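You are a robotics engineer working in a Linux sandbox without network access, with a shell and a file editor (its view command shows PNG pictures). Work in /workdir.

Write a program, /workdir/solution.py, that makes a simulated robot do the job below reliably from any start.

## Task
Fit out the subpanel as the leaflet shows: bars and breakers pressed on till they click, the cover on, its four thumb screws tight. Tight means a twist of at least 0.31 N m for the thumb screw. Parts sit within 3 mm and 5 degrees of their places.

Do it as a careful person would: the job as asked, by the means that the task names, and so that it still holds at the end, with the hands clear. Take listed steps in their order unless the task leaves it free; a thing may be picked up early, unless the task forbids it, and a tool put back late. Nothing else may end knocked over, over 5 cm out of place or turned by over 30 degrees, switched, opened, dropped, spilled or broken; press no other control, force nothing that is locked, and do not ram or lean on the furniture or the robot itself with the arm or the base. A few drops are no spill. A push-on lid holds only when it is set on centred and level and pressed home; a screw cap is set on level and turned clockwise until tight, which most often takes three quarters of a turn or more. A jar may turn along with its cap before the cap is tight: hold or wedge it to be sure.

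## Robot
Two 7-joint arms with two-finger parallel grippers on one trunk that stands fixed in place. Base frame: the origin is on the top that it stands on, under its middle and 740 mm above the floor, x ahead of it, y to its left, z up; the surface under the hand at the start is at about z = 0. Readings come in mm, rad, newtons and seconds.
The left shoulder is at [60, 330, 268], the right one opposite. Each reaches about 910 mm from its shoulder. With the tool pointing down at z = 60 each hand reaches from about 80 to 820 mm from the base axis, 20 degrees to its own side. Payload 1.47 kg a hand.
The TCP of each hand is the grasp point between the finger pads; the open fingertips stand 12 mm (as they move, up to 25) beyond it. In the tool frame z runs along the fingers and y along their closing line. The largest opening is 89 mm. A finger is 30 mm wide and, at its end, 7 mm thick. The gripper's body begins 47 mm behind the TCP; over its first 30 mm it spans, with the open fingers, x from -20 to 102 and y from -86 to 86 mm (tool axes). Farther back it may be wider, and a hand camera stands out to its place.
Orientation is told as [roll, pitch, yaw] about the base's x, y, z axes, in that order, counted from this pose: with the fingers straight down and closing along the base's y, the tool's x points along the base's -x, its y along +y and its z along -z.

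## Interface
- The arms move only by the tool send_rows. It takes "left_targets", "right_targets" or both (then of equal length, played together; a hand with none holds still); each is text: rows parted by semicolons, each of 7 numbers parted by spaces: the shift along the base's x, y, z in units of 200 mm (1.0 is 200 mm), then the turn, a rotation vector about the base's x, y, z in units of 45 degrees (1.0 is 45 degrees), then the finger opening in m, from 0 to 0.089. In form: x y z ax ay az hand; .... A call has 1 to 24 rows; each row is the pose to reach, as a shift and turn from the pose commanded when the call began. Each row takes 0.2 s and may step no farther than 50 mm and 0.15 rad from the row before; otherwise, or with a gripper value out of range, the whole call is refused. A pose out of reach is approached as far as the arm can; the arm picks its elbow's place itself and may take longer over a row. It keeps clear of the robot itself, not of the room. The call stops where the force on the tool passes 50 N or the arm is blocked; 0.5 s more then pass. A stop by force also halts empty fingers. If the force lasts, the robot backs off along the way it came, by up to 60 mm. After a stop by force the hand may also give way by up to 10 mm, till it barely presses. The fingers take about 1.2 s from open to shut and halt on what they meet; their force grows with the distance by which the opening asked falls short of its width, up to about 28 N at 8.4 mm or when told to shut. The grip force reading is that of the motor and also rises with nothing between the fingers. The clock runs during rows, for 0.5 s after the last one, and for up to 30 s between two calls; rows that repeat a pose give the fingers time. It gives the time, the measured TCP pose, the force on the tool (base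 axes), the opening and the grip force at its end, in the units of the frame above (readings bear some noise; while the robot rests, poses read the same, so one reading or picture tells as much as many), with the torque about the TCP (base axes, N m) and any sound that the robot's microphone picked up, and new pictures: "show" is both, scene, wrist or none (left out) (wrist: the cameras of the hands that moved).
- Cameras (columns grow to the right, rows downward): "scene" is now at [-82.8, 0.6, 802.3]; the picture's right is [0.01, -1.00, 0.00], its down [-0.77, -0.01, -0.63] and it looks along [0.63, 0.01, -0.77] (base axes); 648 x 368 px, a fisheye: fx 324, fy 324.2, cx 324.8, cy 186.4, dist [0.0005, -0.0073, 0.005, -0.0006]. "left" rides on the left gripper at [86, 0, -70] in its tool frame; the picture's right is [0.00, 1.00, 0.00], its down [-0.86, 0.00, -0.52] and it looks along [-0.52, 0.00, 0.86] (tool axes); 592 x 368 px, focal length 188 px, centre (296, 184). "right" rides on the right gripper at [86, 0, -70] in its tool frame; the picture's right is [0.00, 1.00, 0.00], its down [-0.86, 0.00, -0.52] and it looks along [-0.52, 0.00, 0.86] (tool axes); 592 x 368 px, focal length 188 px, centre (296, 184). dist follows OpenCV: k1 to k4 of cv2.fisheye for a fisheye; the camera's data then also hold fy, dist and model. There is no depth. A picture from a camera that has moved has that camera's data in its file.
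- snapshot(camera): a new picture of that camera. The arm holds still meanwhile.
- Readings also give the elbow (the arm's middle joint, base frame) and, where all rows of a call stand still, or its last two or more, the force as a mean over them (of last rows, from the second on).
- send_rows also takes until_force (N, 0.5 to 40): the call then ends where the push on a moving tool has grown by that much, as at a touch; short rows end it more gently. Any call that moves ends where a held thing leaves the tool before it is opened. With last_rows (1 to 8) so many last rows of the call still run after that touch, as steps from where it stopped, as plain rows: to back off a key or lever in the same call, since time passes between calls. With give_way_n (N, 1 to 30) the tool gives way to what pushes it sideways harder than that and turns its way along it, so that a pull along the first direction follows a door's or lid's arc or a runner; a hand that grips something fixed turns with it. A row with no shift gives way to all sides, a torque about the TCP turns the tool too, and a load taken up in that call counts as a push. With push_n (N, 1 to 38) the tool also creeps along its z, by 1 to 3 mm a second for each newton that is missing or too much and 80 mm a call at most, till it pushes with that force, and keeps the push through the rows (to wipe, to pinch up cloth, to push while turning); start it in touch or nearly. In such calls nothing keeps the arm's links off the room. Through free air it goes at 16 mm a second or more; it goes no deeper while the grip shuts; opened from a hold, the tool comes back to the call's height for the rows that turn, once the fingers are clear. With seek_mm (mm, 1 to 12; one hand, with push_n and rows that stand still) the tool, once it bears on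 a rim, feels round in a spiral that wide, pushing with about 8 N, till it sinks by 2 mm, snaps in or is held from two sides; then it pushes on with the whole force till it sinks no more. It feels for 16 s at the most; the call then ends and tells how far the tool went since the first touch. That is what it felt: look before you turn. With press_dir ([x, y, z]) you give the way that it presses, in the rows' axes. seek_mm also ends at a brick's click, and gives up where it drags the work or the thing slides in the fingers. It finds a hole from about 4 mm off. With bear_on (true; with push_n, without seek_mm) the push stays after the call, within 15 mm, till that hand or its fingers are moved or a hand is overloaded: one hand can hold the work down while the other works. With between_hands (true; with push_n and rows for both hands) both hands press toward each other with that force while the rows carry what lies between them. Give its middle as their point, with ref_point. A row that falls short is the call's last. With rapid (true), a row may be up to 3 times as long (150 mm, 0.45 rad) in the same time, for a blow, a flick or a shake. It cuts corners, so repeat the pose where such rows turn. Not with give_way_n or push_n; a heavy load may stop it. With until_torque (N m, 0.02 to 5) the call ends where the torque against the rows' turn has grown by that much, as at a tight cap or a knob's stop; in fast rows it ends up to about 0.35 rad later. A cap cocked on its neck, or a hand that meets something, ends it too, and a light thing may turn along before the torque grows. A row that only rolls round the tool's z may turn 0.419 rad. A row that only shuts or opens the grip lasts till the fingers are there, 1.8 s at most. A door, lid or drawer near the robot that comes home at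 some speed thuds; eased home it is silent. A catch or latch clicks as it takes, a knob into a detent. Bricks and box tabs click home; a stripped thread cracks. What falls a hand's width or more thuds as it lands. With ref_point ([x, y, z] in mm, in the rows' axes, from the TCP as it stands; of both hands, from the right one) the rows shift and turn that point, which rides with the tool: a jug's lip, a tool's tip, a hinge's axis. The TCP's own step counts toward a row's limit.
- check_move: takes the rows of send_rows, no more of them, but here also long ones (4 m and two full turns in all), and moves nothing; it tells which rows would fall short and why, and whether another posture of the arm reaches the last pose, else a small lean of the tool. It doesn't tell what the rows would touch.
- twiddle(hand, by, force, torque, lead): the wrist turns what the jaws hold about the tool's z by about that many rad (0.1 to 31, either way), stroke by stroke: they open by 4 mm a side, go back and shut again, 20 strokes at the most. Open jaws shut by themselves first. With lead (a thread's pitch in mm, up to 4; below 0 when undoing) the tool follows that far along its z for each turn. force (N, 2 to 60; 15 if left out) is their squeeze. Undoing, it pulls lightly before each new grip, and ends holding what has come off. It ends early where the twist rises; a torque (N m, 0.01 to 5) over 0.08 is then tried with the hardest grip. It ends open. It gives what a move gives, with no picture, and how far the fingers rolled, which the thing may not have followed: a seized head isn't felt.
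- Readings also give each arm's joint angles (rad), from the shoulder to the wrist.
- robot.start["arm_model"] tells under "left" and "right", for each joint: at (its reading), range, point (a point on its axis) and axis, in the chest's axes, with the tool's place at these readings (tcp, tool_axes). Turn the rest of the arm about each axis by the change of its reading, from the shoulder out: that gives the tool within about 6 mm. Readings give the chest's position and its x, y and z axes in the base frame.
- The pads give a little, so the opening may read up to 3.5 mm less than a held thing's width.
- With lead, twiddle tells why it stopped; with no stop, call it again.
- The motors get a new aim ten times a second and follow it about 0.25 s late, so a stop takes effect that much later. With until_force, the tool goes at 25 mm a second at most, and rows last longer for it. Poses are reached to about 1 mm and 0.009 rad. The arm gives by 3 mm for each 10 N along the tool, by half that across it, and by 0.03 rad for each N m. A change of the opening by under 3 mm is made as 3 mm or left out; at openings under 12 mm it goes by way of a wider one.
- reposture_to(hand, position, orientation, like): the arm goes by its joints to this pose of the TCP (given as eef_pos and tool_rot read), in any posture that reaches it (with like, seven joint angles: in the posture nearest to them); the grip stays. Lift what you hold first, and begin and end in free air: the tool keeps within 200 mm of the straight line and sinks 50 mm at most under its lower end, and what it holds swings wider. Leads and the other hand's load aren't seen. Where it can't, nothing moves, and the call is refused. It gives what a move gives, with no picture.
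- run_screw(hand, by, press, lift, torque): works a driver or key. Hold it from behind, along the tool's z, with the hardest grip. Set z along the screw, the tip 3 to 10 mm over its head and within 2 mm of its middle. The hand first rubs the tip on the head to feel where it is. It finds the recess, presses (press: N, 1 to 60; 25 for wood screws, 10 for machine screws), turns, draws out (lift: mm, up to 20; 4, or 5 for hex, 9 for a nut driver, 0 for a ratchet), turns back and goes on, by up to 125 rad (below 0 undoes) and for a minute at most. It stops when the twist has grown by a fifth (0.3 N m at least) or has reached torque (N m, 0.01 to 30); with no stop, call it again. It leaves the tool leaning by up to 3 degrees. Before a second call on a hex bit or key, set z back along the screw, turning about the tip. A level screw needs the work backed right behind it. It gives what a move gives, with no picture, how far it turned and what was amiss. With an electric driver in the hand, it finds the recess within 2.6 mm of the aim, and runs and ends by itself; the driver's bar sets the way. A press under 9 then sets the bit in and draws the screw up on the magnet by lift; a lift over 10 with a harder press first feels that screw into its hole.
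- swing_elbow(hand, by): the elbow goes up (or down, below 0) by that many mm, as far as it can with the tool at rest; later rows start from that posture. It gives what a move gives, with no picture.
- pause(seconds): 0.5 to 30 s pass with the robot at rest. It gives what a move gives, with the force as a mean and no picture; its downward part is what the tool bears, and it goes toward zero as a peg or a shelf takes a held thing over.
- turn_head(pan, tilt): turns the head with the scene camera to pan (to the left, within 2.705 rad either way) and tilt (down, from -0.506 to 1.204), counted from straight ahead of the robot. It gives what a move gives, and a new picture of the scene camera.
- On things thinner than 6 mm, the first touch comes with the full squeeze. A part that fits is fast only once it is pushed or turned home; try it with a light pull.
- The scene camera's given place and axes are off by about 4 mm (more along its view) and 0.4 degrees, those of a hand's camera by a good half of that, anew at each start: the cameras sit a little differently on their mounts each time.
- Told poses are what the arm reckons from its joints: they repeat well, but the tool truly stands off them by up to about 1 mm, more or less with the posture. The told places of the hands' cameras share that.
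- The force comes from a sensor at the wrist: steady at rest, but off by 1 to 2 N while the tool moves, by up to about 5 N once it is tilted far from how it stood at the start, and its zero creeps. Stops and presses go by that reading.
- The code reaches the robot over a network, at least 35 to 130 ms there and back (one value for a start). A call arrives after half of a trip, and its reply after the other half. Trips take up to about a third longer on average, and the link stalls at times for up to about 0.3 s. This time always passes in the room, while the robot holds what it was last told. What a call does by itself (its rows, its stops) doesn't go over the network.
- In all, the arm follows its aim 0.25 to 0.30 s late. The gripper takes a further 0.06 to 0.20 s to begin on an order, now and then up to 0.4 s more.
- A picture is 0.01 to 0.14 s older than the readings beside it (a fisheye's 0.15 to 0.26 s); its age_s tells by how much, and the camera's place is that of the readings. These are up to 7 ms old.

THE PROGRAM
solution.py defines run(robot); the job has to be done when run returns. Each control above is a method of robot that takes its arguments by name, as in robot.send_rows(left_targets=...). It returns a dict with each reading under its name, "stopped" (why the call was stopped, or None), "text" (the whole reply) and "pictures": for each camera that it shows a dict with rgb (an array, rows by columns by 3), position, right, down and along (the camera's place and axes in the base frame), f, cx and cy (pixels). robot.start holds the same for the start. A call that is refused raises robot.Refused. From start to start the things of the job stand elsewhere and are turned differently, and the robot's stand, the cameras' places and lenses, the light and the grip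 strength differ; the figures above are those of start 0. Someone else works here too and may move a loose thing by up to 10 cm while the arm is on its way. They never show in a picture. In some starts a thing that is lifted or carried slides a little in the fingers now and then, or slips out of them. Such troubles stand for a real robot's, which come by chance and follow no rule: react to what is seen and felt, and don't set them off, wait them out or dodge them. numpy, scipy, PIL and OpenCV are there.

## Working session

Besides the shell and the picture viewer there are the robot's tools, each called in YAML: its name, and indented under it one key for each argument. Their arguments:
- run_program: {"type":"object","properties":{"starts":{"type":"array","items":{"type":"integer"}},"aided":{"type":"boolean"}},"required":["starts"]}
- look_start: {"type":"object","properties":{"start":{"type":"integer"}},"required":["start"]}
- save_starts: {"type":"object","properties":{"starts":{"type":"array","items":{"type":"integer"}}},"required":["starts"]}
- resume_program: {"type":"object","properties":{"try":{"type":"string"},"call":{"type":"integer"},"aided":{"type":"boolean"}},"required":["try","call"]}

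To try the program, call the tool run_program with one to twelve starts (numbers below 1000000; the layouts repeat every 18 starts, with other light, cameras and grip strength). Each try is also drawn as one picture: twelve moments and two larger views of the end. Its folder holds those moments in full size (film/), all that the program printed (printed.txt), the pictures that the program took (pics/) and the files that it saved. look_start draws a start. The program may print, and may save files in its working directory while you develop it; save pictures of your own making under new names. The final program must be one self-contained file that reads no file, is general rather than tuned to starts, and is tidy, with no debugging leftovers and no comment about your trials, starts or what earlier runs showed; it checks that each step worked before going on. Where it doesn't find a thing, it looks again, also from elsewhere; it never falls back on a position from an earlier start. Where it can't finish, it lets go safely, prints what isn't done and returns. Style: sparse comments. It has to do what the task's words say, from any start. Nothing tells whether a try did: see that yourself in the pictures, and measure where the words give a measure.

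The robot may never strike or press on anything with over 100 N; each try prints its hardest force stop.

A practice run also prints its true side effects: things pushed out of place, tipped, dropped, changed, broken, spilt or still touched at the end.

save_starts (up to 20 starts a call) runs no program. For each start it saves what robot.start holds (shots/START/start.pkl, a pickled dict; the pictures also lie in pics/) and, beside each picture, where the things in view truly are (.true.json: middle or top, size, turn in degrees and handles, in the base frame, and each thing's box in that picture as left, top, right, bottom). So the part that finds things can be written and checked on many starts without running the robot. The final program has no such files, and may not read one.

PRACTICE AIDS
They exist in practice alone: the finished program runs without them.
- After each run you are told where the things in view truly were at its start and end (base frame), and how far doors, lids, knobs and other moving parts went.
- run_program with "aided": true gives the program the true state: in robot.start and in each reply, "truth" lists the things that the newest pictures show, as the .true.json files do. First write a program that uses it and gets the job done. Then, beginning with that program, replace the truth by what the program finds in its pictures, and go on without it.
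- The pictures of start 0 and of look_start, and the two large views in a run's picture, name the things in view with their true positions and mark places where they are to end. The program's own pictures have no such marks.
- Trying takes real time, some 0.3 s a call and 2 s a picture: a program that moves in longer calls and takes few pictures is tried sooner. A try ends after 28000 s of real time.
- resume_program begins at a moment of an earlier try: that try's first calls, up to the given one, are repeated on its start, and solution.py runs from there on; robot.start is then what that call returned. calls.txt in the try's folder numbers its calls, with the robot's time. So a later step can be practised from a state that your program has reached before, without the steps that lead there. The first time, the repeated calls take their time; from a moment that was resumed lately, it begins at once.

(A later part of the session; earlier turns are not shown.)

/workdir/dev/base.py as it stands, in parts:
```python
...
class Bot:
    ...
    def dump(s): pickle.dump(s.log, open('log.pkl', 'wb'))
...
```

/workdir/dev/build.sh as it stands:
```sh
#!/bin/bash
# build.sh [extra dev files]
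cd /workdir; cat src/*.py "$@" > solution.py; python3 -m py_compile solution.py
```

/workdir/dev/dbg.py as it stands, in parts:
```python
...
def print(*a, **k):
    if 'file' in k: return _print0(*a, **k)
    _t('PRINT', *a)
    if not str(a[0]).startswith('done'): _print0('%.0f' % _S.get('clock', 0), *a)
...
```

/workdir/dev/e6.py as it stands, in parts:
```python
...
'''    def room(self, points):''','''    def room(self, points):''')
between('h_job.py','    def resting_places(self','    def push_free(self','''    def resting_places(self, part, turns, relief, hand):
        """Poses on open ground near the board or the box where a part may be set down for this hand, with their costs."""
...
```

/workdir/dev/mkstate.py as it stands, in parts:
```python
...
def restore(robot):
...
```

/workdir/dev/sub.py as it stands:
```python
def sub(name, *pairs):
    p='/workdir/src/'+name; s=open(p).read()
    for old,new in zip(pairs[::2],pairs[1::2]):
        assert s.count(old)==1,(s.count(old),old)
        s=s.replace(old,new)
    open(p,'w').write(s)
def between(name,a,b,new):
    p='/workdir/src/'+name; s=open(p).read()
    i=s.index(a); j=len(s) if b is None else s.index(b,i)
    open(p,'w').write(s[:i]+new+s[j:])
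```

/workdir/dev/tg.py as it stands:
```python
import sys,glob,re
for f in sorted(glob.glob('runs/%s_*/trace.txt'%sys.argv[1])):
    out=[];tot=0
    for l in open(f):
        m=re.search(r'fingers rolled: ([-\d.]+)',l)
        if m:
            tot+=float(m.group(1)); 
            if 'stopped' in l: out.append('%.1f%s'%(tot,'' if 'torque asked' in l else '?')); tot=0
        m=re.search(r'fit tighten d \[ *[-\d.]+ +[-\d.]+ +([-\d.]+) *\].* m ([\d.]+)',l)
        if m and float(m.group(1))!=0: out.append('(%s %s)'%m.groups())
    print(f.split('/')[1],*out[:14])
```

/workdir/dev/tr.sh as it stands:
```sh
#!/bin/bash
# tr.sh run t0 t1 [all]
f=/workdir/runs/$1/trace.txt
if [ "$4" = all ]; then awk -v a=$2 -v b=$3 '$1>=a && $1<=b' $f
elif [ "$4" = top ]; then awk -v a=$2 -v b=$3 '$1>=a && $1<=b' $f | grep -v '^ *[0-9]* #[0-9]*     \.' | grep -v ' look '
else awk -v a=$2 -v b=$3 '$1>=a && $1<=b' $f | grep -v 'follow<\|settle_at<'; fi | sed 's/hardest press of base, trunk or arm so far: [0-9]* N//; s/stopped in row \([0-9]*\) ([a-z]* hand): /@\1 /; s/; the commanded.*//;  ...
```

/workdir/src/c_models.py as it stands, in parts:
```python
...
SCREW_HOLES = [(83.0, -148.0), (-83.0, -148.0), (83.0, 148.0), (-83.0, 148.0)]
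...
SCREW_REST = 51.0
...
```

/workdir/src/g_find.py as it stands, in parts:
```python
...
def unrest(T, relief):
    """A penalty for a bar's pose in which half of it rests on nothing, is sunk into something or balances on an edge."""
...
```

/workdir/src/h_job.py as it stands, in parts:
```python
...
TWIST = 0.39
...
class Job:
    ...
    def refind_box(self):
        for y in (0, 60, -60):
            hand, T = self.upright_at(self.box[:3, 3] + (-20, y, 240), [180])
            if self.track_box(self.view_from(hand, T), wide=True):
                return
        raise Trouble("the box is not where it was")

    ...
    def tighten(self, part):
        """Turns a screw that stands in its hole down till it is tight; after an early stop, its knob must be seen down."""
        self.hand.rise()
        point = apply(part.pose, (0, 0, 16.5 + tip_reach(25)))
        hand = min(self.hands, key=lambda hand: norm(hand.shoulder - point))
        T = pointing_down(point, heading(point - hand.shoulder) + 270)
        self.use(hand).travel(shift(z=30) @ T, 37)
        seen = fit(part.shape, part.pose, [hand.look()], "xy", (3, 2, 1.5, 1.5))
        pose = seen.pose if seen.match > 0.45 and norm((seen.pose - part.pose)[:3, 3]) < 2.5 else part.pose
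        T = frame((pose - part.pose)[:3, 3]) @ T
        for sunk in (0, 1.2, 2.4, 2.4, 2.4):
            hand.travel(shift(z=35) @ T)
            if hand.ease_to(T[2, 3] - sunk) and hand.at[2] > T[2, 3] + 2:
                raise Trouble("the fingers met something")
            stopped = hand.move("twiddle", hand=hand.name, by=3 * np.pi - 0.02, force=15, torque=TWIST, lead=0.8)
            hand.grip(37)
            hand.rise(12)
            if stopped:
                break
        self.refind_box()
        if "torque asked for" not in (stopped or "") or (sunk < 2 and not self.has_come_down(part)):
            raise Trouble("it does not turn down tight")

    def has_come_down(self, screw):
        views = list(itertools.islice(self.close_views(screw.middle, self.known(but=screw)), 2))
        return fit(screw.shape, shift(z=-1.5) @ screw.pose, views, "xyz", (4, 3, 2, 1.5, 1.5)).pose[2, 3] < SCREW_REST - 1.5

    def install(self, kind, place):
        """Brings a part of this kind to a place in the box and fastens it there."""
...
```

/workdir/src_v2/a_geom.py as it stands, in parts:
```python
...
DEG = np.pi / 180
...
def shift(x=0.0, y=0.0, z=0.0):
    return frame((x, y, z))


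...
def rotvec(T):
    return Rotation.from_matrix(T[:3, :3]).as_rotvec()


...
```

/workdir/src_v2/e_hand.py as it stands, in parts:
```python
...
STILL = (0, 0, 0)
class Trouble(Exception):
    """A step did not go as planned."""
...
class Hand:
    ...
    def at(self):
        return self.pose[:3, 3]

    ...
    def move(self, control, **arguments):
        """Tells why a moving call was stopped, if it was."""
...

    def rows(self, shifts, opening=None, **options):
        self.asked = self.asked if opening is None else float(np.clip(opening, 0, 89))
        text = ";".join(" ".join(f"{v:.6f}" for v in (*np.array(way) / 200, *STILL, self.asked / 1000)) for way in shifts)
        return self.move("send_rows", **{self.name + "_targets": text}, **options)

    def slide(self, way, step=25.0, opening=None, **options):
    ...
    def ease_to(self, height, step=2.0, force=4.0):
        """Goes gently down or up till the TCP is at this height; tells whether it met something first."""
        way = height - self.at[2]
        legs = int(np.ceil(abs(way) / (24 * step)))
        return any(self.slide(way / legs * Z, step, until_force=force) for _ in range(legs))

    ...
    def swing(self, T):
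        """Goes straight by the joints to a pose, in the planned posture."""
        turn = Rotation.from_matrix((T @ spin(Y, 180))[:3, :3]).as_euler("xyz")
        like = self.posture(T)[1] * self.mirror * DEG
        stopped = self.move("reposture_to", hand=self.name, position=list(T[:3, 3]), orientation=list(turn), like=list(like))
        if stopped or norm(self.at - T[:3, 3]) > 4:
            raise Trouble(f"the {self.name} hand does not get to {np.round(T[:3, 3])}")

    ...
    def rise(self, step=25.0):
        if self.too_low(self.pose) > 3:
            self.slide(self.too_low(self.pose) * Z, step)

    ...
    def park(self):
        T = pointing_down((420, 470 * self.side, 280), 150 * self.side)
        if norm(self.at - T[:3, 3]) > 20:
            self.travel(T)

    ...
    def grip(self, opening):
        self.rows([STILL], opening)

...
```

```bash
cd /workdir && cat dev/mkstate.py; cat dev/state.py | cut -c1-200 | head -30; python3 - <<'E'
import sys; sys.path.insert(0,'dev')
from sub import *
sub('e_hand.py','''    def rows(self, shifts, opening=None, **options):
        self.asked = self.asked if opening is None else float(np.clip(opening, 0, 89))
        text = ";".join(" ".join(f"{v:.6f}" for v in (*np.array(way) / 200, *STILL, self.asked / 1000)) for way in shifts)
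        return self.move("send_rows", **{self.name + "_targets": text}, **options)
''','''    def rows(self, shifts, opening=None, yaw=0.0, **options):
        """Shifts the tool row by row, and turns it evenly about the upright by `yaw` degrees in all."""
        self.asked = self.asked if opening is None else float(np.clip(opening, 0, 89))
        rows = [(*np.array(way) / 200, 0, 0, yaw / 45 * n / len(shifts), self.asked / 1000) for n, way in enumerate(shifts, 1)]
        text = ";".join(" ".join(f"{v:.6f}" for v in row) for row in rows)
        return self.move("send_rows", **{self.name + "_targets": text}, **options)
''')
between('h_job.py','''        for sunk in (0, 1.2, 2.4, 2.4, 2.4):''','''    def has_come_down(''','''        hand.swing(shift(z=28) @ T)
        if hand.ease_to(T[2, 3]) and hand.at[2] > T[2, 3] + 2:
            raise Trouble("the fingers met something")
        # A quarter turn at a time: longer strokes swing the elbow round toward the leaflet's stand.
        for quarters in range(26):
            stopped = hand.move("twiddle", hand=hand.name, by=np.pi / 2, force=15, torque=TWIST, lead=0.8)
            if stopped:
                break
            hand.rows([STILL] * 13, yaw=np.clip(rotvec(T @ inv(hand.pose))[2] / DEG, 0, 110))
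        hand.grip(37)
        hand.rise(12)
        self.refind_box()
        if "torque asked for" not in (stopped or "") or (quarters < 12 and not self.has_come_down(part)):
            raise Trouble("it does not turn down tight")

''')
E
```

```text
"""mkstate.py run call -> dev/state.py : restore(job) from the last recorded state at or before that call"""
import pickle,sys,base64
S=[s for s in pickle.load(open('runs/%s/states.pkl'%sys.argv[1],'rb')) if s['call']<=int(sys.argv[2])][-1]
print(S['call'],S['what'],S['hand'],len(S['loose']),len(S['fitted']))
open('dev/state.py','w').write('''

import base64 as _b64
def restore(robot):
    job = Job(robot); _S.update(job.shared)
    s = _pk.loads(_b64.b64decode(%r))
    job.box, job.board, job.cover = s['box'], s['board'], s['cover']
    job.board_home = job.board[:3, 3]
    for h, lens, gain in zip(job.hands, s['lens'], s['gain']):
        h.lens[:], h.gain[:], h.asked = lens, gain, h.opening
    job.hand = job.left if s['hand'] == 'left' else job.right
    job.fitted = [Part(k, T) for k, T in s['fitted']]
    for k, T, sure, failed in s['loose']:
        job.loose.append(Part(k, T)); job.loose[-1].sure = sure
    job.shared['latched'] = sum(p.kind != 'screw' for p in job.fitted)
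    return job
''' % base64.b64encode(pickle.dumps(S)))


import base64 as _b64
def restore(robot):
    job = Job(robot); _S.update(job.shared)
    s = _pk.loads(_b64.b64decode(b'gASVMw0AAAAAAAB9lCiMBGNhbGyUTVcBjANib3iUjBZudW1weS5fY29yZS5tdWx0aWFycmF5lIwMX3JlY29uc3RydWN0lJOUjAVudW1weZSMB25kYXJyYXmUk5RLAIWUQwFilIeUUpQoSwFLBEsEhpRoBowFZHR5cGWUk
    job.box, job.board, job.cover = s['box'], s['board'], s['cover']
    job.board_home = job.board[:3, 3]
    for h, lens, gain in zip(job.hands, s['lens'], s['gain']):
        h.lens[:], h.gain[:], h.asked = lens, gain, h.opening
    job.hand = job.left if s['hand'] == 'left' else job.right
    job.fitted = [Part(k, T) for k, T in s['fitted']]
    for k, T, sure, failed in s['loose']:
        job.loose.append(Part(k, T)); job.loose[-1].sure = sure
    job.shared['latched'] = sum(p.kind != 'screw' for p in job.fitted)
    return job
```

```bash
cd /workdir && sed -i "s/if s\['call'\]<=int/if s.get('call',1e9)<=int/" dev/mkstate.py && python3 dev/mkstate.py 033_start156 546 && cat > dev/z1.py <<'E'


def _run0(robot):
    job = restore(robot)
    for at in SCREW_HOLES[2:]:
        job.install("screw", shift(*at, SCREW_REST))
    job.hand.park()
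E
dev/build.sh dev/dbg.py dev/state.py dev/z1.py && echo ok
```

```text
546 inspect right 1 13
ok
```

resume_program:
  try: "033_start156"
  call: 546
  aided: true

```text
start 156: the program ran to its end; ended at 1746 s after 177 calls; force stops 0; side effects: none; picture: runs/034_start156/film.png
truly, at the start (base frame, mm): dead front cover middle [518.0, -424.0, 37.0], turned -61.0 degrees; double breaker middle [394.0, 384.0, 51.0], turned 90.0 degrees; plug-on breaker middle [509.0, 188.0, 51.0], turned 90.0 degrees; plug-on breaker middle [509.0, 404.0, 51.0], turned 90.0 degrees; plug-on breaker middle [394.0, 188.0, 51.0], turned 90.0 degrees; plug-on breaker middle [509.0, 242.0, 51.0], turned 90.0 degrees; plug-on breaker middle [394.0, 251.0, 51.0], turned 90.0 degrees; plug-on breaker middle [509.0, 350.0, 51.0], turned 90.0 degrees; plug-on breaker middle [509.0, 296.0, 51.0], turned 90.0 degrees; plug-on breaker middle [394.0, 314.0, 51.0], turned 90.0 degrees; neutral bar middle [658.0, 388.0, 24.0], turned 86.0 degrees; ground bar middle [650.0, 161.0, 22.0], turned 81.0 degrees; thumb screw middle [594.0, 206.0, 21.0], turned 90.0 degrees; thumb screw middle [594.0, 266.0, 21.0], turned 90.0 degrees; thumb screw middle [594.0, 326.0, 21.0], turned 90.0 degrees; thumb screw middle [567.0, 502.0, 12.0], turned 138.0 degrees
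truly, at the end (base frame, mm): dead front cover middle [499.0, -20.0, 74.0], turned -90.0 degrees; double breaker middle [497.0, -122.0, 47.0], turned 90.0 degrees; plug-on breaker middle [497.0, -84.0, 47.0], turned 90.0 degrees; plug-on breaker middle [498.0, -58.0, 47.0], turned 90.0 degrees; plug-on breaker middle [498.0, -33.0, 47.0], turned 90.0 degrees; plug-on breaker middle [498.0, -7.0, 47.0], turned 90.0 degrees; plug-on breaker middle [498.0, 18.0, 47.0], turned 90.0 degrees; plug-on breaker middle [498.0, 94.0, 47.0], turned 90.0 degrees; plug-on breaker middle [498.0, 69.0, 47.0], turned 90.0 degrees; plug-on breaker middle [498.0, 43.0, 47.0], turned 90.0 degrees; thumb screw middle [580.0, -168.0, 62.0], turned 28.0 degrees; thumb screw middle [414.0, -168.0, 62.0], turned -85.0 degrees; thumb screw middle [415.0, 128.0, 62.0], turned -147.0 degrees; thumb screw middle [581.0, 128.0, 62.0], turned -26.0 degrees; cover rest middle [493.0, -346.0, 10.0], turned 105.0 degrees; breaker board middle [504.0, 296.0, 9.0], turned 90.0 degrees
end 1745.5 calls 177 pics 24 cpu 9
```

```bash
cd /workdir && grep -c "leant" runs/034_start156/trace.txt; grep -h "PRINT" runs/034_start156/trace.txt | cut -c1-160; grep -n "INSTALL" runs/034_start156/trace.txt; grep -h "tighten" runs/034_start156/trace.txt | sed 's/  */ /g' | cut -c1-230 | awk 'NR<=14 || (NR>=34 && NR<=46)'; python3 dev/tg.py 034
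```

```text
2
1:1159 #0 INSTALL screw [ 83. 148.  51.]
114:1470 #98 INSTALL screw [-83. 148.  51.]
1265 #53 . l rise<tighten [583.4 148.4 133. ] ln [-30. 2.] yaw -94 F [0. 0.2 0.1] op 34.3 J [ 28 22 -21 109 46 57 67]
1266 #54 . l swing<travel<tighten [576.2 138.6 141.4] ln [-15. 4.] yaw -103 F [-0.1 0.2 0.1] op 34.3 J [ 35 22 -23 105 28 58 75]
1267 #55 . l swing<travel<tighten [582.6 126.4 127.5] ln [0. 0.] yaw -111 F [0. 0.3 0.3] op 34.3 J [ 43 25 -25 103 13 54 81]
1268 #56 . l grip<travel<tighten [582.6 126.3 127.6] ln [0. 0.] yaw -111 F [0. 0.3 0.3] op 37.7 J [ 43 25 -25 103 13 54 81]
1269 #57 . l ease_to<travel<tighten [582.2 126. 123.4] ln [-0. 0.] yaw -111 F [0.2 0.1 0. ] op 37.7 J [ 43 26 -25 103 13 54 81]
1269 #58 look 10 l tighten
1269 #58 fit tighten d [0. 1.5 0. ] turn [0. 0. 0.] m 0.61
1270 #59 . l swing<tighten [581.8 127.9 120.6] ln [0. 0.] yaw -111 F [0.5 0. 0. ] op 37.7 J [ 41 25 -23 104 12 53 82]
1273 #60 . l ease_to<tighten [582.4 127.5 93.1] ln [0. 0.] yaw -111 F [0.2 0.2 0. ] op 37.7 J [ 40 28 -22 105 13 50 81]
1281 #61 . l tighten [582.1 127.6 92.9] ln [ 0. -0.] yaw 159 F [0.3 0. 0.3] op 37.7 fingers rolled: 1.571 strokes: 2 J [ 22 26 -1 105 0 48 0]
1284 #62 . l tighten [581.8 128. 92.8] ln [-0. -0.] yaw -111 F [ 0.4 -0.1 0.2] op 37.7 J [ 35 27 -15 105 9 49 84]
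1292 #63 . l tighten [582.2 127.1 92.6] ln [ 0. -0.] yaw 158 F [0.2 0.4 0.4] op 37.7 fingers rolled: 1.571 strokes: 2 J [ 19 26 3 105 -2 49 1]
1296 #64 . l tighten [582.1 127.2 92.4] ln [-0. -0.] yaw -111 F [0.2 0.1 0.2] op 37.7 J [ 32 27 -12 105 7 49 85]
1304 #65 . l tighten [581.5 127.4 92.1] ln [0. 0.] yaw 159 F [0.2 0.5 0.5] op 37.7 fingers rolled: 1.571 strokes: 2 J [ 18 26 4 105 -2 49 2]
1415 #85 . l tighten [581.8 127.2 90.3] ln [0. 0.] yaw 159 F [-0.2 0. 0. ] op 37.7 fingers rolled: 1.571 strokes: 2 J [ 15 26 7 105 -4 48 3]
1419 #86 . l tighten [581.7 127.9 90. ] ln [-0. -0.] yaw -111 F [ 0.4 -0.1 -0.3] op 37.7 J [ 28 26 -8 106 5 48 87]
1426 #87 . l tighten [582. 127.2 90.2] ln [0. 0.] yaw 158 F [ 0.1 -0.2 0.2] op 37.7 fingers rolled: 1.571 strokes: 2 J [ 15 27 7 105 -4 48 3]
1430 #88 . l tighten [582.2 127. 90.4] ln [-0. 0.] yaw -111 F [ 0.1 -0.1 0. ] op 37.7 J [ 28 27 -8 105 5 48 87]
1437 #89 . l tighten [581.1 127.2 90.5] ln [ 0. -0.] yaw 159 F [-0.1 0.1 0.1] op 37.7 fingers rolled: 1.571 strokes: 2 J [ 15 26 7 106 -5 48 3]
1441 #90 . l tighten [580.9 127.4 90.7] ln [0. 0.] yaw -111 F [ 0.1 0.1 -0.1] op 37.7 J [ 28 26 -8 106 5 48 87]
1448 #91 . l tighten [581.5 127.1 90.4] ln [0. 0.] yaw 159 F [ 0.2 -0.1 0.3] op 37.7 fingers rolled: 1.571 strokes: 2 J [ 14 26 8 106 -5 48 3]
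1452 #92 . l tighten [581.2 126.9 90.4] ln [-0. -0.] yaw -111 F [0.2 0. 0.4] op 37.7 J [ 28 26 -8 106 5 48 87]
1465 #93 . l tighten [581.6 127.1 90.1] ln [-0. 0.] yaw -126 F [0.3 0.1 0.3] T [ 0. 40. -10.] op 37.7 fingers rolled: 0.017 strokes: 2 stopped: the twist at the wrist rose to the torque asked for J [ 26 26 -5 106 3 48 73]
1466 #94 . l grip<tighten [581.6 127.1 90.1] ln [-0. 0.] yaw -126 F [0.3 0.2 0.2] op 37.7 J [ 26 26 -5 106 3 48 73]
1467 #95 . l rise<tighten [581.5 127.1 128.1] ln [-0. -0.] yaw -126 F [-0.1 0.1 -0.2] op 37.7 J [ 26 23 -6 104 3 53 73]
1470 #98 look 11 l view_from<refind_box<tighten
1534 #132 . l rise<tighten [415.4 127.6 128.7] ln [ 0. -1.] yaw 105 F [0.1 0. 0.1] op 34.3 J [ 41 -4 -11 139 -2 44 -44]
034_start156 25.2 26.2
```

```bash
cd /workdir && diff -r src_v2 src | head -150
```

```text
diff -r src_v2/c_models.py src/c_models.py
37a38
>     s.block((-97, -162, 0), (97, 162, 4.4), edges="")
77a79
>     s.rows[abs(s.rows[:, 1]) > 45.7, 16] = 2.5
diff -r src_v2/d_view.py src/d_view.py
72c72
<             for hull in [shape.points] if shape is BOX and not in_box else shape.hulls:
---
>             for hull in shape.hulls if shape is not BOX else shape.hulls[1:] if in_box else [shape.points]:
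diff -r src_v2/e_hand.py src/e_hand.py
133c133,134
<     def rows(self, shifts, opening=None, **options):
---
>     def rows(self, shifts, opening=None, yaw=0.0, **options):
>         """Shifts the tool row by row, and turns it evenly about the upright by `yaw` degrees in all."""
135c136,137
<         text = ";".join(" ".join(f"{v:.6f}" for v in (*np.array(way) / 200, *STILL, self.asked / 1000)) for way in shifts)
---
>         rows = [(*np.array(way) / 200, 0, 0, yaw / 45 * n / len(shifts), self.asked / 1000) for n, way in enumerate(shifts, 1)]
>         text = ";".join(" ".join(f"{v:.6f}" for v in row) for row in rows)
diff -r src_v2/g_find.py src/g_find.py
216c216
<     return shift(z=gap) @ T if abs(gap) < 3 else None
---
>     return shift(z=gap) @ T if abs(gap) < (7 if kind in BAR_PLACES else 3) else None
230a231,240
> def unrest(T, relief):
>     """A penalty for a bar's pose in which half of it rests on nothing, is sunk into something or balances on an edge."""
>     skin = BARE_BAR.skin[0]
>     points = apply(T, skin)
>     gaps = points[:, 2] - relief.height[relief.cells(points)]
>     floating = gaps.min() if abs(T[2, 1]) > 0.9 else max(gaps[skin[:, 1] < 3].min(), gaps[skin[:, 1] > -3].min())
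>     balancing = ramp(abs(T[2, 0] * T[2, 2]), 0.08, 0.25) * ramp(abs(T[2, 1]), 0.12, 0.06)
>     return 0.3 * (ramp(floating, 2.5, 10) + ramp((gaps < -2).mean(), 0.03, 0.3) + balancing)
> 
> 
233,236c243,268
<     shape = SHAPES["silver"]
<     rough = best_fit(BARE_BAR, poses, views, 16, "xyzcu", others=others, keep=4).pose
<     rolls = [rough @ about(np.eye(4), shape.centre, spin(Y, roll)) for roll in (0, 90, 180, 270)]
<     fits = [fit(shape, T, views, "xyzabc", (2, 2, 1.5, 1.5), others) for T in rolls]
---
>     shape, relief = SHAPES["silver"], Relief(others)
> 
>     def refit(model, T, dofs="xyzabc"):
>         found = fit(model, T, views, dofs, (3, 2, 1.5, 1.5) if model is BARE_BAR else (2, 2, 1.5, 1.5), others)
>         return found._replace(match=found.match - unrest(found.pose, relief))
> 
>     def better_square(model, found):
>         square = squared_up("silver", found.pose, levels)
>         square = found if square is None else refit(model, square, "xyc")
>         return square._replace(match=max(square.match, found.match)) if square.match > found.match - 0.25 else found
> 
>     def best(starts):
>         return max((better_square(BARE_BAR, refit(BARE_BAR, T)) for T in starts), key=lambda f: f.match)
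> 
>     def turned(T, turn):
>         return T @ about(np.eye(4), shape.centre, turn)
> 
>     aligned = sorted((align(BARE_BAR, T, views, 16, others) for T in poses), key=lambda f: -f.evidence)
>     rough = best([fit(BARE_BAR, f.pose, views, "xyzcu", (4, 3, 2), others).pose for f in aligned[:5]] + [poses[-1]])
>     for _ in range(3 * (rough.match > 0.3)):
>         hop = best([rough.pose @ shift(y=y) for y in (-12, -6, 6, 12)] + [turned(rough.pose, spin(Y, roll)) for roll in (-20, 20)])
>         if hop.match < rough.match + 0.01:
>             break
>         rough = hop
>     rolls = [turned(rough.pose, spin(Y, roll)) for roll in (0, 90, 180, 270)]
>     fits = [refit(shape, T) for T in rolls]
239,246c271,273
<     likely = [0.07 * (angle(T[:3, 2], guess[:3, 2]) < 45) if stood else 0.15 * (T[2, 2] < -0.7) for T in rolls]
<     found = fits[(ribs + likely).argmax()]
<     match = found.match + 0.05 if ribs.max() > 0.3 else min(found.match, 0.57)
<     square = squared_up("silver", found.pose, levels)
<     if square is not None:
<         square = fit(shape, square, views, "xyc", (2, 2, 1.5, 1.5), others)
<         found = square if square.match > found.match - 0.22 else found
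<     return found._replace(match=match)
---
>     likely = [0.07 * (angle(T[:3, 2], guess[:3, 2]) < 45) if stood else -0.15 * round(T[2, 2]) for T in rolls]
>     found = better_square(shape, fits[(ribs + likely).argmax()])
>     return found._replace(match=found.match + 0.05 if ribs.max() > 0.3 else min(found.match, 0.57))
398c425
< def in_hand(kind, grasp, view, may_turn=True):
---
> def in_hand(kind, grasp, view, may_turn):
403c430
<     dofs, turns = ("xz", [0]) if kind == "screw" or not may_turn else ("xzb", [0, -10, 10])
---
>     dofs, turns = ("yxz", [0]) if kind == "screw" or not may_turn else ("yxzb", [0, -10, 10])
407,409c434,436
<         seen = fit(shape, T, views, dofs, (3, 2, 1.5, 1.5), hold=[8, 1 if slide else 8, 4][:len(dofs)])
<         aside, down = (seen.pose @ inv(start))[[0, 2], 3]
<         return seen.match - 0.02 * aside ** 2 - 0.02 * min(abs(down), 3) - 0.08 * bool(turn), seen.pose
---
>         seen = fit(shape, T, views, dofs, (3, 2, 1.5, 1.5), hold=[20, 8, 1 if slide else 8, 4][:len(dofs)])
>         aside, across, down = (seen.pose @ inv(start))[:3, 3]
>         return seen.match - 0.02 * (aside ** 2 + across ** 2 + min(abs(down), 3)) - 0.08 * bool(turn), shift(y=-across) @ seen.pose
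diff -r src_v2/h_job.py src/h_job.py
340c340
<     def aim(self, part, hand, place, grasp, height):
---
>     def aim(self, part, hand, place, grasp, height, may_turn):
344c344
<             held = in_hand(part.kind, grasp, view)
---
>             held = in_hand(part.kind, grasp, view, may_turn)
390c390
<                 target, held = self.aim(part, hand, place, grasp, entry.look)
---
>                 target, held = self.aim(part, hand, place, grasp, entry.look, first)
392c392
<                 held = in_hand(part.kind, grasp, hand.look(), may_turn=first)
---
>                 held = in_hand(part.kind, grasp, hand.look(), first)
489,495c489,494
<         for sunk in (0, 1.2, 2.4, 2.4, 2.4):
<             hand.travel(shift(z=35) @ T)
<             if hand.ease_to(T[2, 3] - sunk) and hand.at[2] > T[2, 3] + 2:
<                 raise Trouble("the fingers met something")
<             stopped = hand.move("twiddle", hand=hand.name, by=3 * np.pi - 0.02, force=15, torque=TWIST, lead=0.8)
<             hand.grip(37)
<             hand.rise(12)
---
>         hand.swing(shift(z=28) @ T)
>         if hand.ease_to(T[2, 3]) and hand.at[2] > T[2, 3] + 2:
>             raise Trouble("the fingers met something")
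>         # A quarter turn at a time: longer strokes swing the elbow round toward the leaflet's stand.
>         for quarters in range(26):
>             stopped = hand.move("twiddle", hand=hand.name, by=np.pi / 2, force=15, torque=TWIST, lead=0.8)
497a497,499
>             hand.rows([STILL] * 13, yaw=np.clip(rotvec(T @ inv(hand.pose))[2] / DEG, 0, 110))
>         hand.grip(37)
>         hand.rise(12)
499c501
<         if "torque asked for" not in (stopped or "") or (sunk < 2 and not self.has_come_down(part)):
---
>         if "torque asked for" not in (stopped or "") or (quarters < 12 and not self.has_come_down(part)):
```

```bash
cd /workdir && grep -h "leant" runs/034_start156/trace.txt | sed 's/  */ /g' | cut -c1-300; echo; grep -h "fingers rolled" runs/034_start156/trace.txt | sed 's/  */ /g' | sed -E 's/.*#([0-9]+) .*op [0-9.]+ (.*)/\1 \2/' | cut -c1-170; echo; dev/tr.sh 034_start156 1159 1266 all | cut -c1-170 | grep -v " look " | head -70
```

```text
1230 #37 . l ease_to<travel<pick<bring_nearer [484. 358.4 94.4] ln [-64. -9.] yaw 115 F [-0.1 0.1 0.2] op 30.7 the left upper arm leant on something, up to 9 N J [ -14 26 -18 122 63 85 -136]
1240 #42 . l ease_to<draw_out<lift<bring_nearer [483.9 357.5 62.7] ln [-63. -9.] yaw 115 F [0.2 0.3 0. ] op 24.7 the left upper arm leant on something, up to 8 N J [ -12 32 -20 121 65 85 -140]

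61 fingers rolled: 1.571 strokes: 2 J [ 22 26 -1 105 0 48 0]
63 fingers rolled: 1.571 strokes: 2 J [ 19 26 3 105 -2 49 1]
65 fingers rolled: 1.571 strokes: 2 J [ 18 26 4 105 -2 49 2]
67 fingers rolled: 1.571 strokes: 2 J [ 17 26 4 105 -3 48 2]
69 fingers rolled: 1.571 strokes: 2 J [ 17 26 5 106 -3 48 2]
71 fingers rolled: 1.571 strokes: 2 J [ 17 26 5 105 -3 48 2]
73 fingers rolled: 1.571 strokes: 2 J [ 16 26 6 106 -4 48 2]
75 fingers rolled: 1.571 strokes: 2 J [ 16 26 6 106 -3 48 2]
77 fingers rolled: 1.571 strokes: 2 J [ 16 26 6 105 -4 48 3]
79 fingers rolled: 1.571 strokes: 2 J [ 15 26 7 105 -4 49 3]
81 fingers rolled: 1.571 strokes: 2 J [ 15 26 7 105 -4 48 3]
83 fingers rolled: 1.571 strokes: 2 J [ 15 26 7 106 -4 48 2]
85 fingers rolled: 1.571 strokes: 2 J [ 15 26 7 105 -4 48 3]
87 fingers rolled: 1.571 strokes: 2 J [ 15 27 7 105 -4 48 3]
89 fingers rolled: 1.571 strokes: 2 J [ 15 26 7 106 -5 48 3]
91 fingers rolled: 1.571 strokes: 2 J [ 14 26 8 106 -5 48 3]
93 fingers rolled: 0.017 strokes: 2 stopped: the twist at the wrist rose to the torque asked for J [ 26 26 -5 106 3 48 73]
139 fingers rolled: 1.571 strokes: 2 J [ 44 1 -14 140 0 38 0]
141 fingers rolled: 1.571 strokes: 2 J [ 40 2 -10 140 0 38 0]
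143 fingers rolled: 1.571 strokes: 2 J [ 37 2 -7 140 0 38 0]
145 fingers rolled: 1.571 strokes: 2 J [ 34 1 -4 140 0 38 0]
147 fingers rolled: 1.571 strokes: 2 J [ 31 1 -1 140 0 38 0]
149 fingers rolled: 1.571 strokes: 2 J [ 29 2 1 140 0 38 0]
151 fingers rolled: 1.571 strokes: 2 J [ 27 2 3 140 -1 38 1]
153 fingers rolled: 1.571 strokes: 2 J [ 25 2 4 140 0 38 0]
155 fingers rolled: 1.571 strokes: 2 J [ 24 2 6 140 0 38 0]
157 fingers rolled: 1.571 strokes: 2 J [ 23 2 7 140 0 38 0]
159 fingers rolled: 1.571 strokes: 2 J [ 22 2 8 140 0 38 0]
161 fingers rolled: 1.571 strokes: 2 J [ 21 2 9 140 0 38 0]
163 fingers rolled: 1.571 strokes: 2 J [ 20 2 10 140 0 38 0]
165 fingers rolled: 1.571 strokes: 2 J [ 19 2 10 140 -1 38 1]
167 fingers rolled: 1.571 strokes: 2 J [ 19 2 11 140 -1 38 1]
169 fingers rolled: 1.571 strokes: 2 J [ 18 2 12 140 -1 38 1]
171 fingers rolled: 1.065 strokes: 3 stopped: the twist at the wrist rose to the torque asked for J [ 18 2 12 140 -1 38 8]

1159 #0 INSTALL screw [ 83 148 51]
1162 #1  r swing<travel<park<use [ 419.7 -470.4 279.9] ln [ 0 0] yaw -150 F [-0.3 -0.7 0 ] op 88.9 J [ 3 -19 -21 127 -7 72 -45]
1164 #2  l swing<travel<view_from<close_views [568.4 501.7 129.7] ln [0 0] yaw 150 F [0.1 0.3 0.3] op 35.1 J [ 2 20 -23 109 10 52 -56]
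1166 #3  l grip<travel<view_from<close_views [568.4 501.7 129.7] ln [0 0] yaw 150 F [0.2 0.1 0.3] op 88.9 J [ 2 20 -23 109 10 52 -56]
1168 #5  l swing<travel<view_from<close_views [568.1 501.3 130 ] ln [0 0] yaw -120 F [0 0.1 0.3] op 88.9 J [ 1 20 -22 109 10 52 34]
1168 #6 found screw 2 [('0.59', '[594.5 324.5 4.1] tilt 1 yaw -1.7')] cpu 0
1172 #7  l swing<travel<view_from<close_views [568.5 501.9 129.6] ln [ 0 0] yaw -30 F [-0.2 0.3 0.3] op 88.9 J [ 2 20 -23 109 10 52 125]
1178 #9  l swing<travel<view_from<close_views [558.8 498 130.1] ln [ 0 0] yaw 60 F [0.3 0.2 0.1] op 88.9 J [ 0 18 -20 112 8 51 -144]
1178 #10 found screw 4 [('0.60', '[558.9 491.6 12 ] tilt 90 yaw 48.2')] cpu 0
1178 #10 INSPECT screw [568.4 501.3 12.4] -> [558.9 491.6 12 ] tilt 90 yaw 48.2 cpu 1
1178 #10 PLAN screw [558.9 491.6 12 ] tilt 90 yaw 48.2 -> [488.2 322.9 30.3] tilt 90 yaw 152.8 left cost 174 w 25 op 37 rel 35 g [-18.3 0 21.5] leans 0 0 cpu 0.9
1183 #11  l swing<travel<pick<bring_nearer [572.8 508 128 ] ln [0 0] yaw -132 F [0.1 0.3 0 ] op 88.9 J [ 2 22 -23 108 11 53 22]
1184 #12  l grip<travel<pick<bring_nearer [572.9 508.1 127.9] ln [0 0] yaw -132 F [0.1 0.1 0.2] op 36.4 J [ 2 22 -23 108 11 53 22]
1188 #13  l ease_to<travel<pick<bring_nearer [572.7 507.8 75.4] ln [0 0] yaw -132 F [-0.1 0.6 0.1] op 36.4 J [ 1 27 -21 110 13 46 20]
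1188 #14 fit pick d [0.3 0.3 0 ] turn [ 0 0 0] m 0.60
1188 #15  l swing<pick<bring_nearer [573.2 507.9 72.5] ln [0 0] yaw -132 F [0.2 0.1 0.1] op 36.4 J [ 0 27 -21 110 14 45 20]
1193 #16  l ease_to<pick<bring_nearer [573.3 507.9 29.7] ln [0 0] yaw -132 F [-0.1 0.3 0.5] op 36.4 J [ -1 32 -19 111 16 40 18]
1195 #17  l grip<pick<bring_nearer [573.2 507.8 29.6] ln [0 0] yaw -132 F [0 0.2 0.3] op 24.4 J [ -1 32 -19 111 16 40 18]
1197 #18  l ease_to<draw_out<lift<bring_nearer [573.5 507.8 43.8] ln [0 0] yaw -132 F [0.1 0.1 0.3] op 24.4 J [ -1 30 -20 111 15 42 19]
1200 #19  l rise<lift<bring_nearer [573.3 508 134 ] ln [0 0] yaw -132 F [0 0.2 0.4] op 24.4 J [ 1 21 -23 107 10 54 22]
1202 #20  l swing<travel<put<bring_nearer [482.6 343.2 134.4] ln [0 0] yaw -75 F [ 0.2 -0.1 0 ] op 24.4 J [ 21 -1 -23 135 -1 46 104]
1205 #21  l ease_to<travel<put<bring_nearer [481.9 343.3 77.3] ln [0 0] yaw -75 F [0.3 0.3 0.2] op 24.4 J [ 20 6 -22 138 4 36 100]
1205 #22 in_hand d [-0.1 0 -0.1] turn [ 0 0 0] m 0.32
1206 #23  l swing<put<bring_nearer [482.2 343.3 77.7] ln [0 0] yaw -75 F [0.2 0.3 0.1] op 24.4 J [ 20 6 -22 138 4 36 100]
1208 #24  l ease_to<feel_in<put<bring_nearer [482.5 343.7 55.8] ln [0 0] yaw -75 F [ 0.6 0.1 -0.1] op 24.4 J [ 20 10 -21 138 6 33 99]
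1211 #25  l ease_to<arrived<feel_in<put [482.3 343.8 47.5] ln [0 0] yaw -75 F [0.2 0 0.8] T [ 0 10 -20] op 24.4 @11 TOUCH
1212 #26  l grip<release<put<bring_nearer [482.2 343.8 47.4] ln [0 0] yaw -75 F [0.3 0 0.5] op 35.1 J [ 19 11 -21 139 7 32 98]
1213 #27  l rise<travel<view_from<close_views [481.8 343.5 128.5] ln [0 0] yaw -75 F [0.3 0 0.3] op 35.1 J [ 20 -1 -22 136 -1 45 104]
1214 #28  l swing<travel<view_from<close_views [484 336.3 130.1] ln [0 0] yaw -60 F [0.2 0.2 0.3] op 35.1 J [ 20 -1 -21 135 0 45 119]
1216 #29  l grip<travel<view_from<close_views [483.9 336.2 129.9] ln [0 0] yaw -60 F [0.2 0.2 0.2] op 88.9 J [ 20 -1 -21 135 0 45 119]
1219 #31  l swing<travel<view_from<close_views [484 336.3 129.8] ln [ 0 0] yaw -150 F [0.1 0.1 0.2] op 88.9 J [ 19 -1 -20 135 -1 45 30]
1219 #32 found screw 2 [('0.60', '[488.9 322.6 30.2] tilt 93 yaw -77.3')] cpu 0
1219 #32 INSPECT screw [484.6 336.5 30.3] -> [488.9 322.6 30.2] tilt 93 yaw -77.3 cpu 0
1219 #32 PLAN screw [488.9 322.6 30.2] tilt 93 yaw -77.3 -> [583.1 127.8 51 ] tilt 0 yaw -105.1 left cost 79 w 25 op 31 rel 35 g [-20.8 -5.5 34.8] leans 64 30 cpu 1.6
1223 #33  l swing<travel<pick<bring_nearer [438.7 350.5 149.9] ln [-29 12] yaw 165 F [0.1 0.1 0 ] op 88.9 J [ 9 5 -26 127 27 73 -47]
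1224 #34  l swing<travel<pick<bring_nearer [451.8 344.8 154 ] ln [-48 7] yaw 139 F [0.2 0.3 0.1] op 88.9 J [ -3 10 -22 124 43 81 -87]
1226 #35  l swing<travel<pick<bring_nearer [483.9 359 134.3] ln [-64 -9] yaw 115 F [-0.1 0 0.1] op 88.9 J [ -13 21 -19 123 61 87 -132]
1228 #36  l grip<travel<pick<bring_nearer [483.8 358.9 134.4] ln [-64 -9] yaw 115 F [0 0 0.2] op 30.7 J [ -13 21 -19 123 61 87 -132]
1230 #37  l ease_to<travel<pick<bring_nearer [484 358.4 94.4] ln [-64 -9] yaw 115 F [-0.1 0.1 0.2] op 30.7 the left upper arm leant on something, up to 9 N J [ -14 26 -18
1230 #38 fit pick d [ 0.1 -1 0 ] turn [0 0 0] m 0.57
1231 #39  l swing<pick<bring_nearer [483.9 357.6 91.2] ln [-63 -9] yaw 115 F [0.1 0.4 0 ] op 30.7 J [ -11 27 -22 122 64 86 -137]
1236 #40  l ease_to<pick<bring_nearer [484.2 357.3 48.9] ln [-63 -9] yaw 115 F [-0.1 0.3 -0.1] op 30.7 J [ -12 34 -20 121 66 85 -141]
1237 #41  l grip<pick<bring_nearer [484.1 357.1 49.1] ln [-64 -9] yaw 115 F [-0.8 -0.2 1.5] op 24.7 J [ -12 34 -20 121 66 85 -141]
1240 #42  l ease_to<draw_out<lift<bring_nearer [483.9 357.5 62.7] ln [-63 -9] yaw 115 F [0.2 0.3 0 ] op 24.7 the left upper arm leant on something, up to 8 N J [ -12 32 -
1242 #43  l rise<lift<bring_nearer [483.3 357.5 137.3] ln [-63 -9] yaw 115 F [0.3 0.2 0.1] op 24.7 J [ -11 21 -22 123 61 88 -132]
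1245 #44  l swing<travel<put<bring_nearer [535.3 270.9 152.2] ln [-45 3] yaw -168 F [-0.2 0.2 -0.1] op 24.7 J [ 7 17 -20 116 51 73 -28]
1247 #45  l swing<travel<put<bring_nearer [582.8 148.9 138.6] ln [-30 0] yaw -91 F [0.1 0.2 0 ] op 24.7 J [ 30 21 -22 111 47 56 69]
1249 #46  l ease_to<travel<put<bring_nearer [582.8 149.5 103.9] ln [-30 0] yaw -90 F [ 0 -0.1 -0.1] op 24.7 J [ 29 24 -21 112 51 52 65]
1249 #47 in_hand d [0 0 0] turn [0 0 0] m 0.25
1249 #47 fit track_box d [-1.7 -1 0 ] turn [ 0 0 -0.4] m 0.65
1250 #48  l swing<aim<put<bring_nearer [582.3 146.8 104.7] ln [-30 0] yaw -91 F [0.3 0.3 0 ] op 24.7 J [ 29 24 -21 111 50 53 65]
1251 #49  l ease_to<feel_in<put<bring_nearer [582.7 147.4 94.7] ln [-30 0] yaw -91 F [0.4 0.3 0.1] op 24.7 J [ 28 25 -20 111 51 52 64]
1254 #50  l ease_to<arrived<feel_in<put [582.9 147.2 89.4] ln [-30 0] yaw -91 F [0.1 0.1 0.4] T [-30 0 -20] op 24.7 @10 TOUCH
1262 #51  l seek<feel_in<put<bring_nearer [583 148.3 86.5] ln [-30 2] yaw -94 F [-0.3 0.1 1.3] T [-30 -30 -10] op 24.7 the left tool went since the first touch: [0.0, 1.2
1264 #52  l grip<release<put<bring_nearer [583 148.3 86.4] ln [-30 2] yaw -94 F [-0.1 0.4 -0.1] op 34.3 J [ 27 27 -19 110 51 53 62]
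1265 #53  l rise<tighten [583.4 148.4 133 ] ln [-30 2] yaw -94 F [0 0.2 0.1] op 34.3 J [ 28 22 -21 109 46 57 67]
1266 #54  l swing<travel<tighten [576.2 138.6 141.4] ln [-15 4] yaw -103 F [-0.1 0.2 0.1] op 34.3 J [ 35 22 -23 105 28 58 75]
```

```bash
cd /workdir && cat > dev/y8.py <<'E'
import re,glob,numpy as np,cv2,pickle
R=[]
for f in sorted(glob.glob('/workdir/runs/0[23]*/trace.txt')):
    st=int(f.split('start')[1].split('/')[0]); run=int(f.split('/')[-2][:3])
    if run<24: continue
    for l in open(f):
        m=re.search(r' \. ([lr]) .*J \[(.*)\]',l)
        if not m: continue
        j=list(map(int,m.group(2).split())); k=re.search(r'leant on something, up to (\d+)',l)
        R.append((run,st%18,m.group(1)=='l',*j[:4],int(k.group(1)) if k else 0))
R=np.array(R); pickle.dump(R,open('/workdir/v/lean.pkl','wb')); print(len(R))
for r in R[R[:,7]>0]: print(r[:2],'lr'[1-r[2]],r[3:7],r[7],'N')
for side in (1,0):
    print('left' if side else 'right','- per layout: lowest J1 seen at J3<-15 (count under -8)')
    print({int(L):(int(R[(R[:,1]==L)&(R[:,2]==side)&(R[:,5]<-15)&(R[:,4]>5),3].min()),int(((R[:,1]==L)&(R[:,2]==side)&(R[:,5]<-15)&(R[:,4]>5)&(R[:,3]<-8)).sum())) for L in range(18)})
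E
python3 dev/y8.py; ls runs/034_start156/film | tail -4
```

```text
34626
[28 12] l [-11  27 -21 102] 7 N
[28 12] l [-12  32 -20 103] 15 N
[28 12] l [-12  37 -19 103] 6 N
[28 12] l [-12  37 -19 103] 5 N
[28 12] l [-12  35 -19 103] 11 N
[28 17] r [-50  40 -21  79] 5 N
[29  2] r [-13  15 -24 117] 5 N
[29  7] l [  1  26 -22  88] 5 N
[29  7] l [-12  15 -22 116] 9 N
[29 10] r [-52  39 -21  81] 12 N
[30  7] l [ 10  31  18 100] 7 N
[30  7] l [ 10  31  19 100] 4 N
[30  7] l [ 11  31  18 100] 7 N
[30  7] l [ 10  31  18 100] 6 N
[30  8] r [ -4  18 -19 128] 5 N
[33  2] r [-12  15 -24 117] 7 N
[33 12] l [  5  27  19 106] 6 N
[33 12] l [-35  56  73 103] 42 N
[34 12] l [-14  26 -18 122] 9 N
[34 12] l [-12  32 -20 121] 8 N
left - per layout: lowest J1 seen at J3<-15 (count under -8)
{0: (-14, 7), 1: (-25, 61), 2: (-15, 14), 3: (-23, 1), 4: (0, 0), 5: (1, 0), 6: (20, 0), 7: (-14, 8), 8: (21, 0), 9: (-16, 8), 10: (-12, 5), 11: (-37, 88), 12: (-14, 20), 13: (-36, 111), 14: (-35, 60), 15: (-22, 10), 16: (-27, 59), 17: (-31, 143)}
right - per layout: lowest J1 seen at J3<-15 (count under -8)
{0: (-8, 0), 1: (-19, 32), 2: (-15, 22), 3: (-5, 0), 4: (17, 0), 5: (-12, 13), 6: (-2, 0), 7: (-50, 9), 8: (-4, 0), 9: (14, 0), 10: (-52, 34), 11: (5, 0), 12: (-46, 16), 13: (19, 0), 14: (-4, 0), 15: (10, 0), 16: (-23, 38), 17: (-51, 108)}
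08_1041s.png
09_1240s.png
10_1544s.png
11_1746s.png
```

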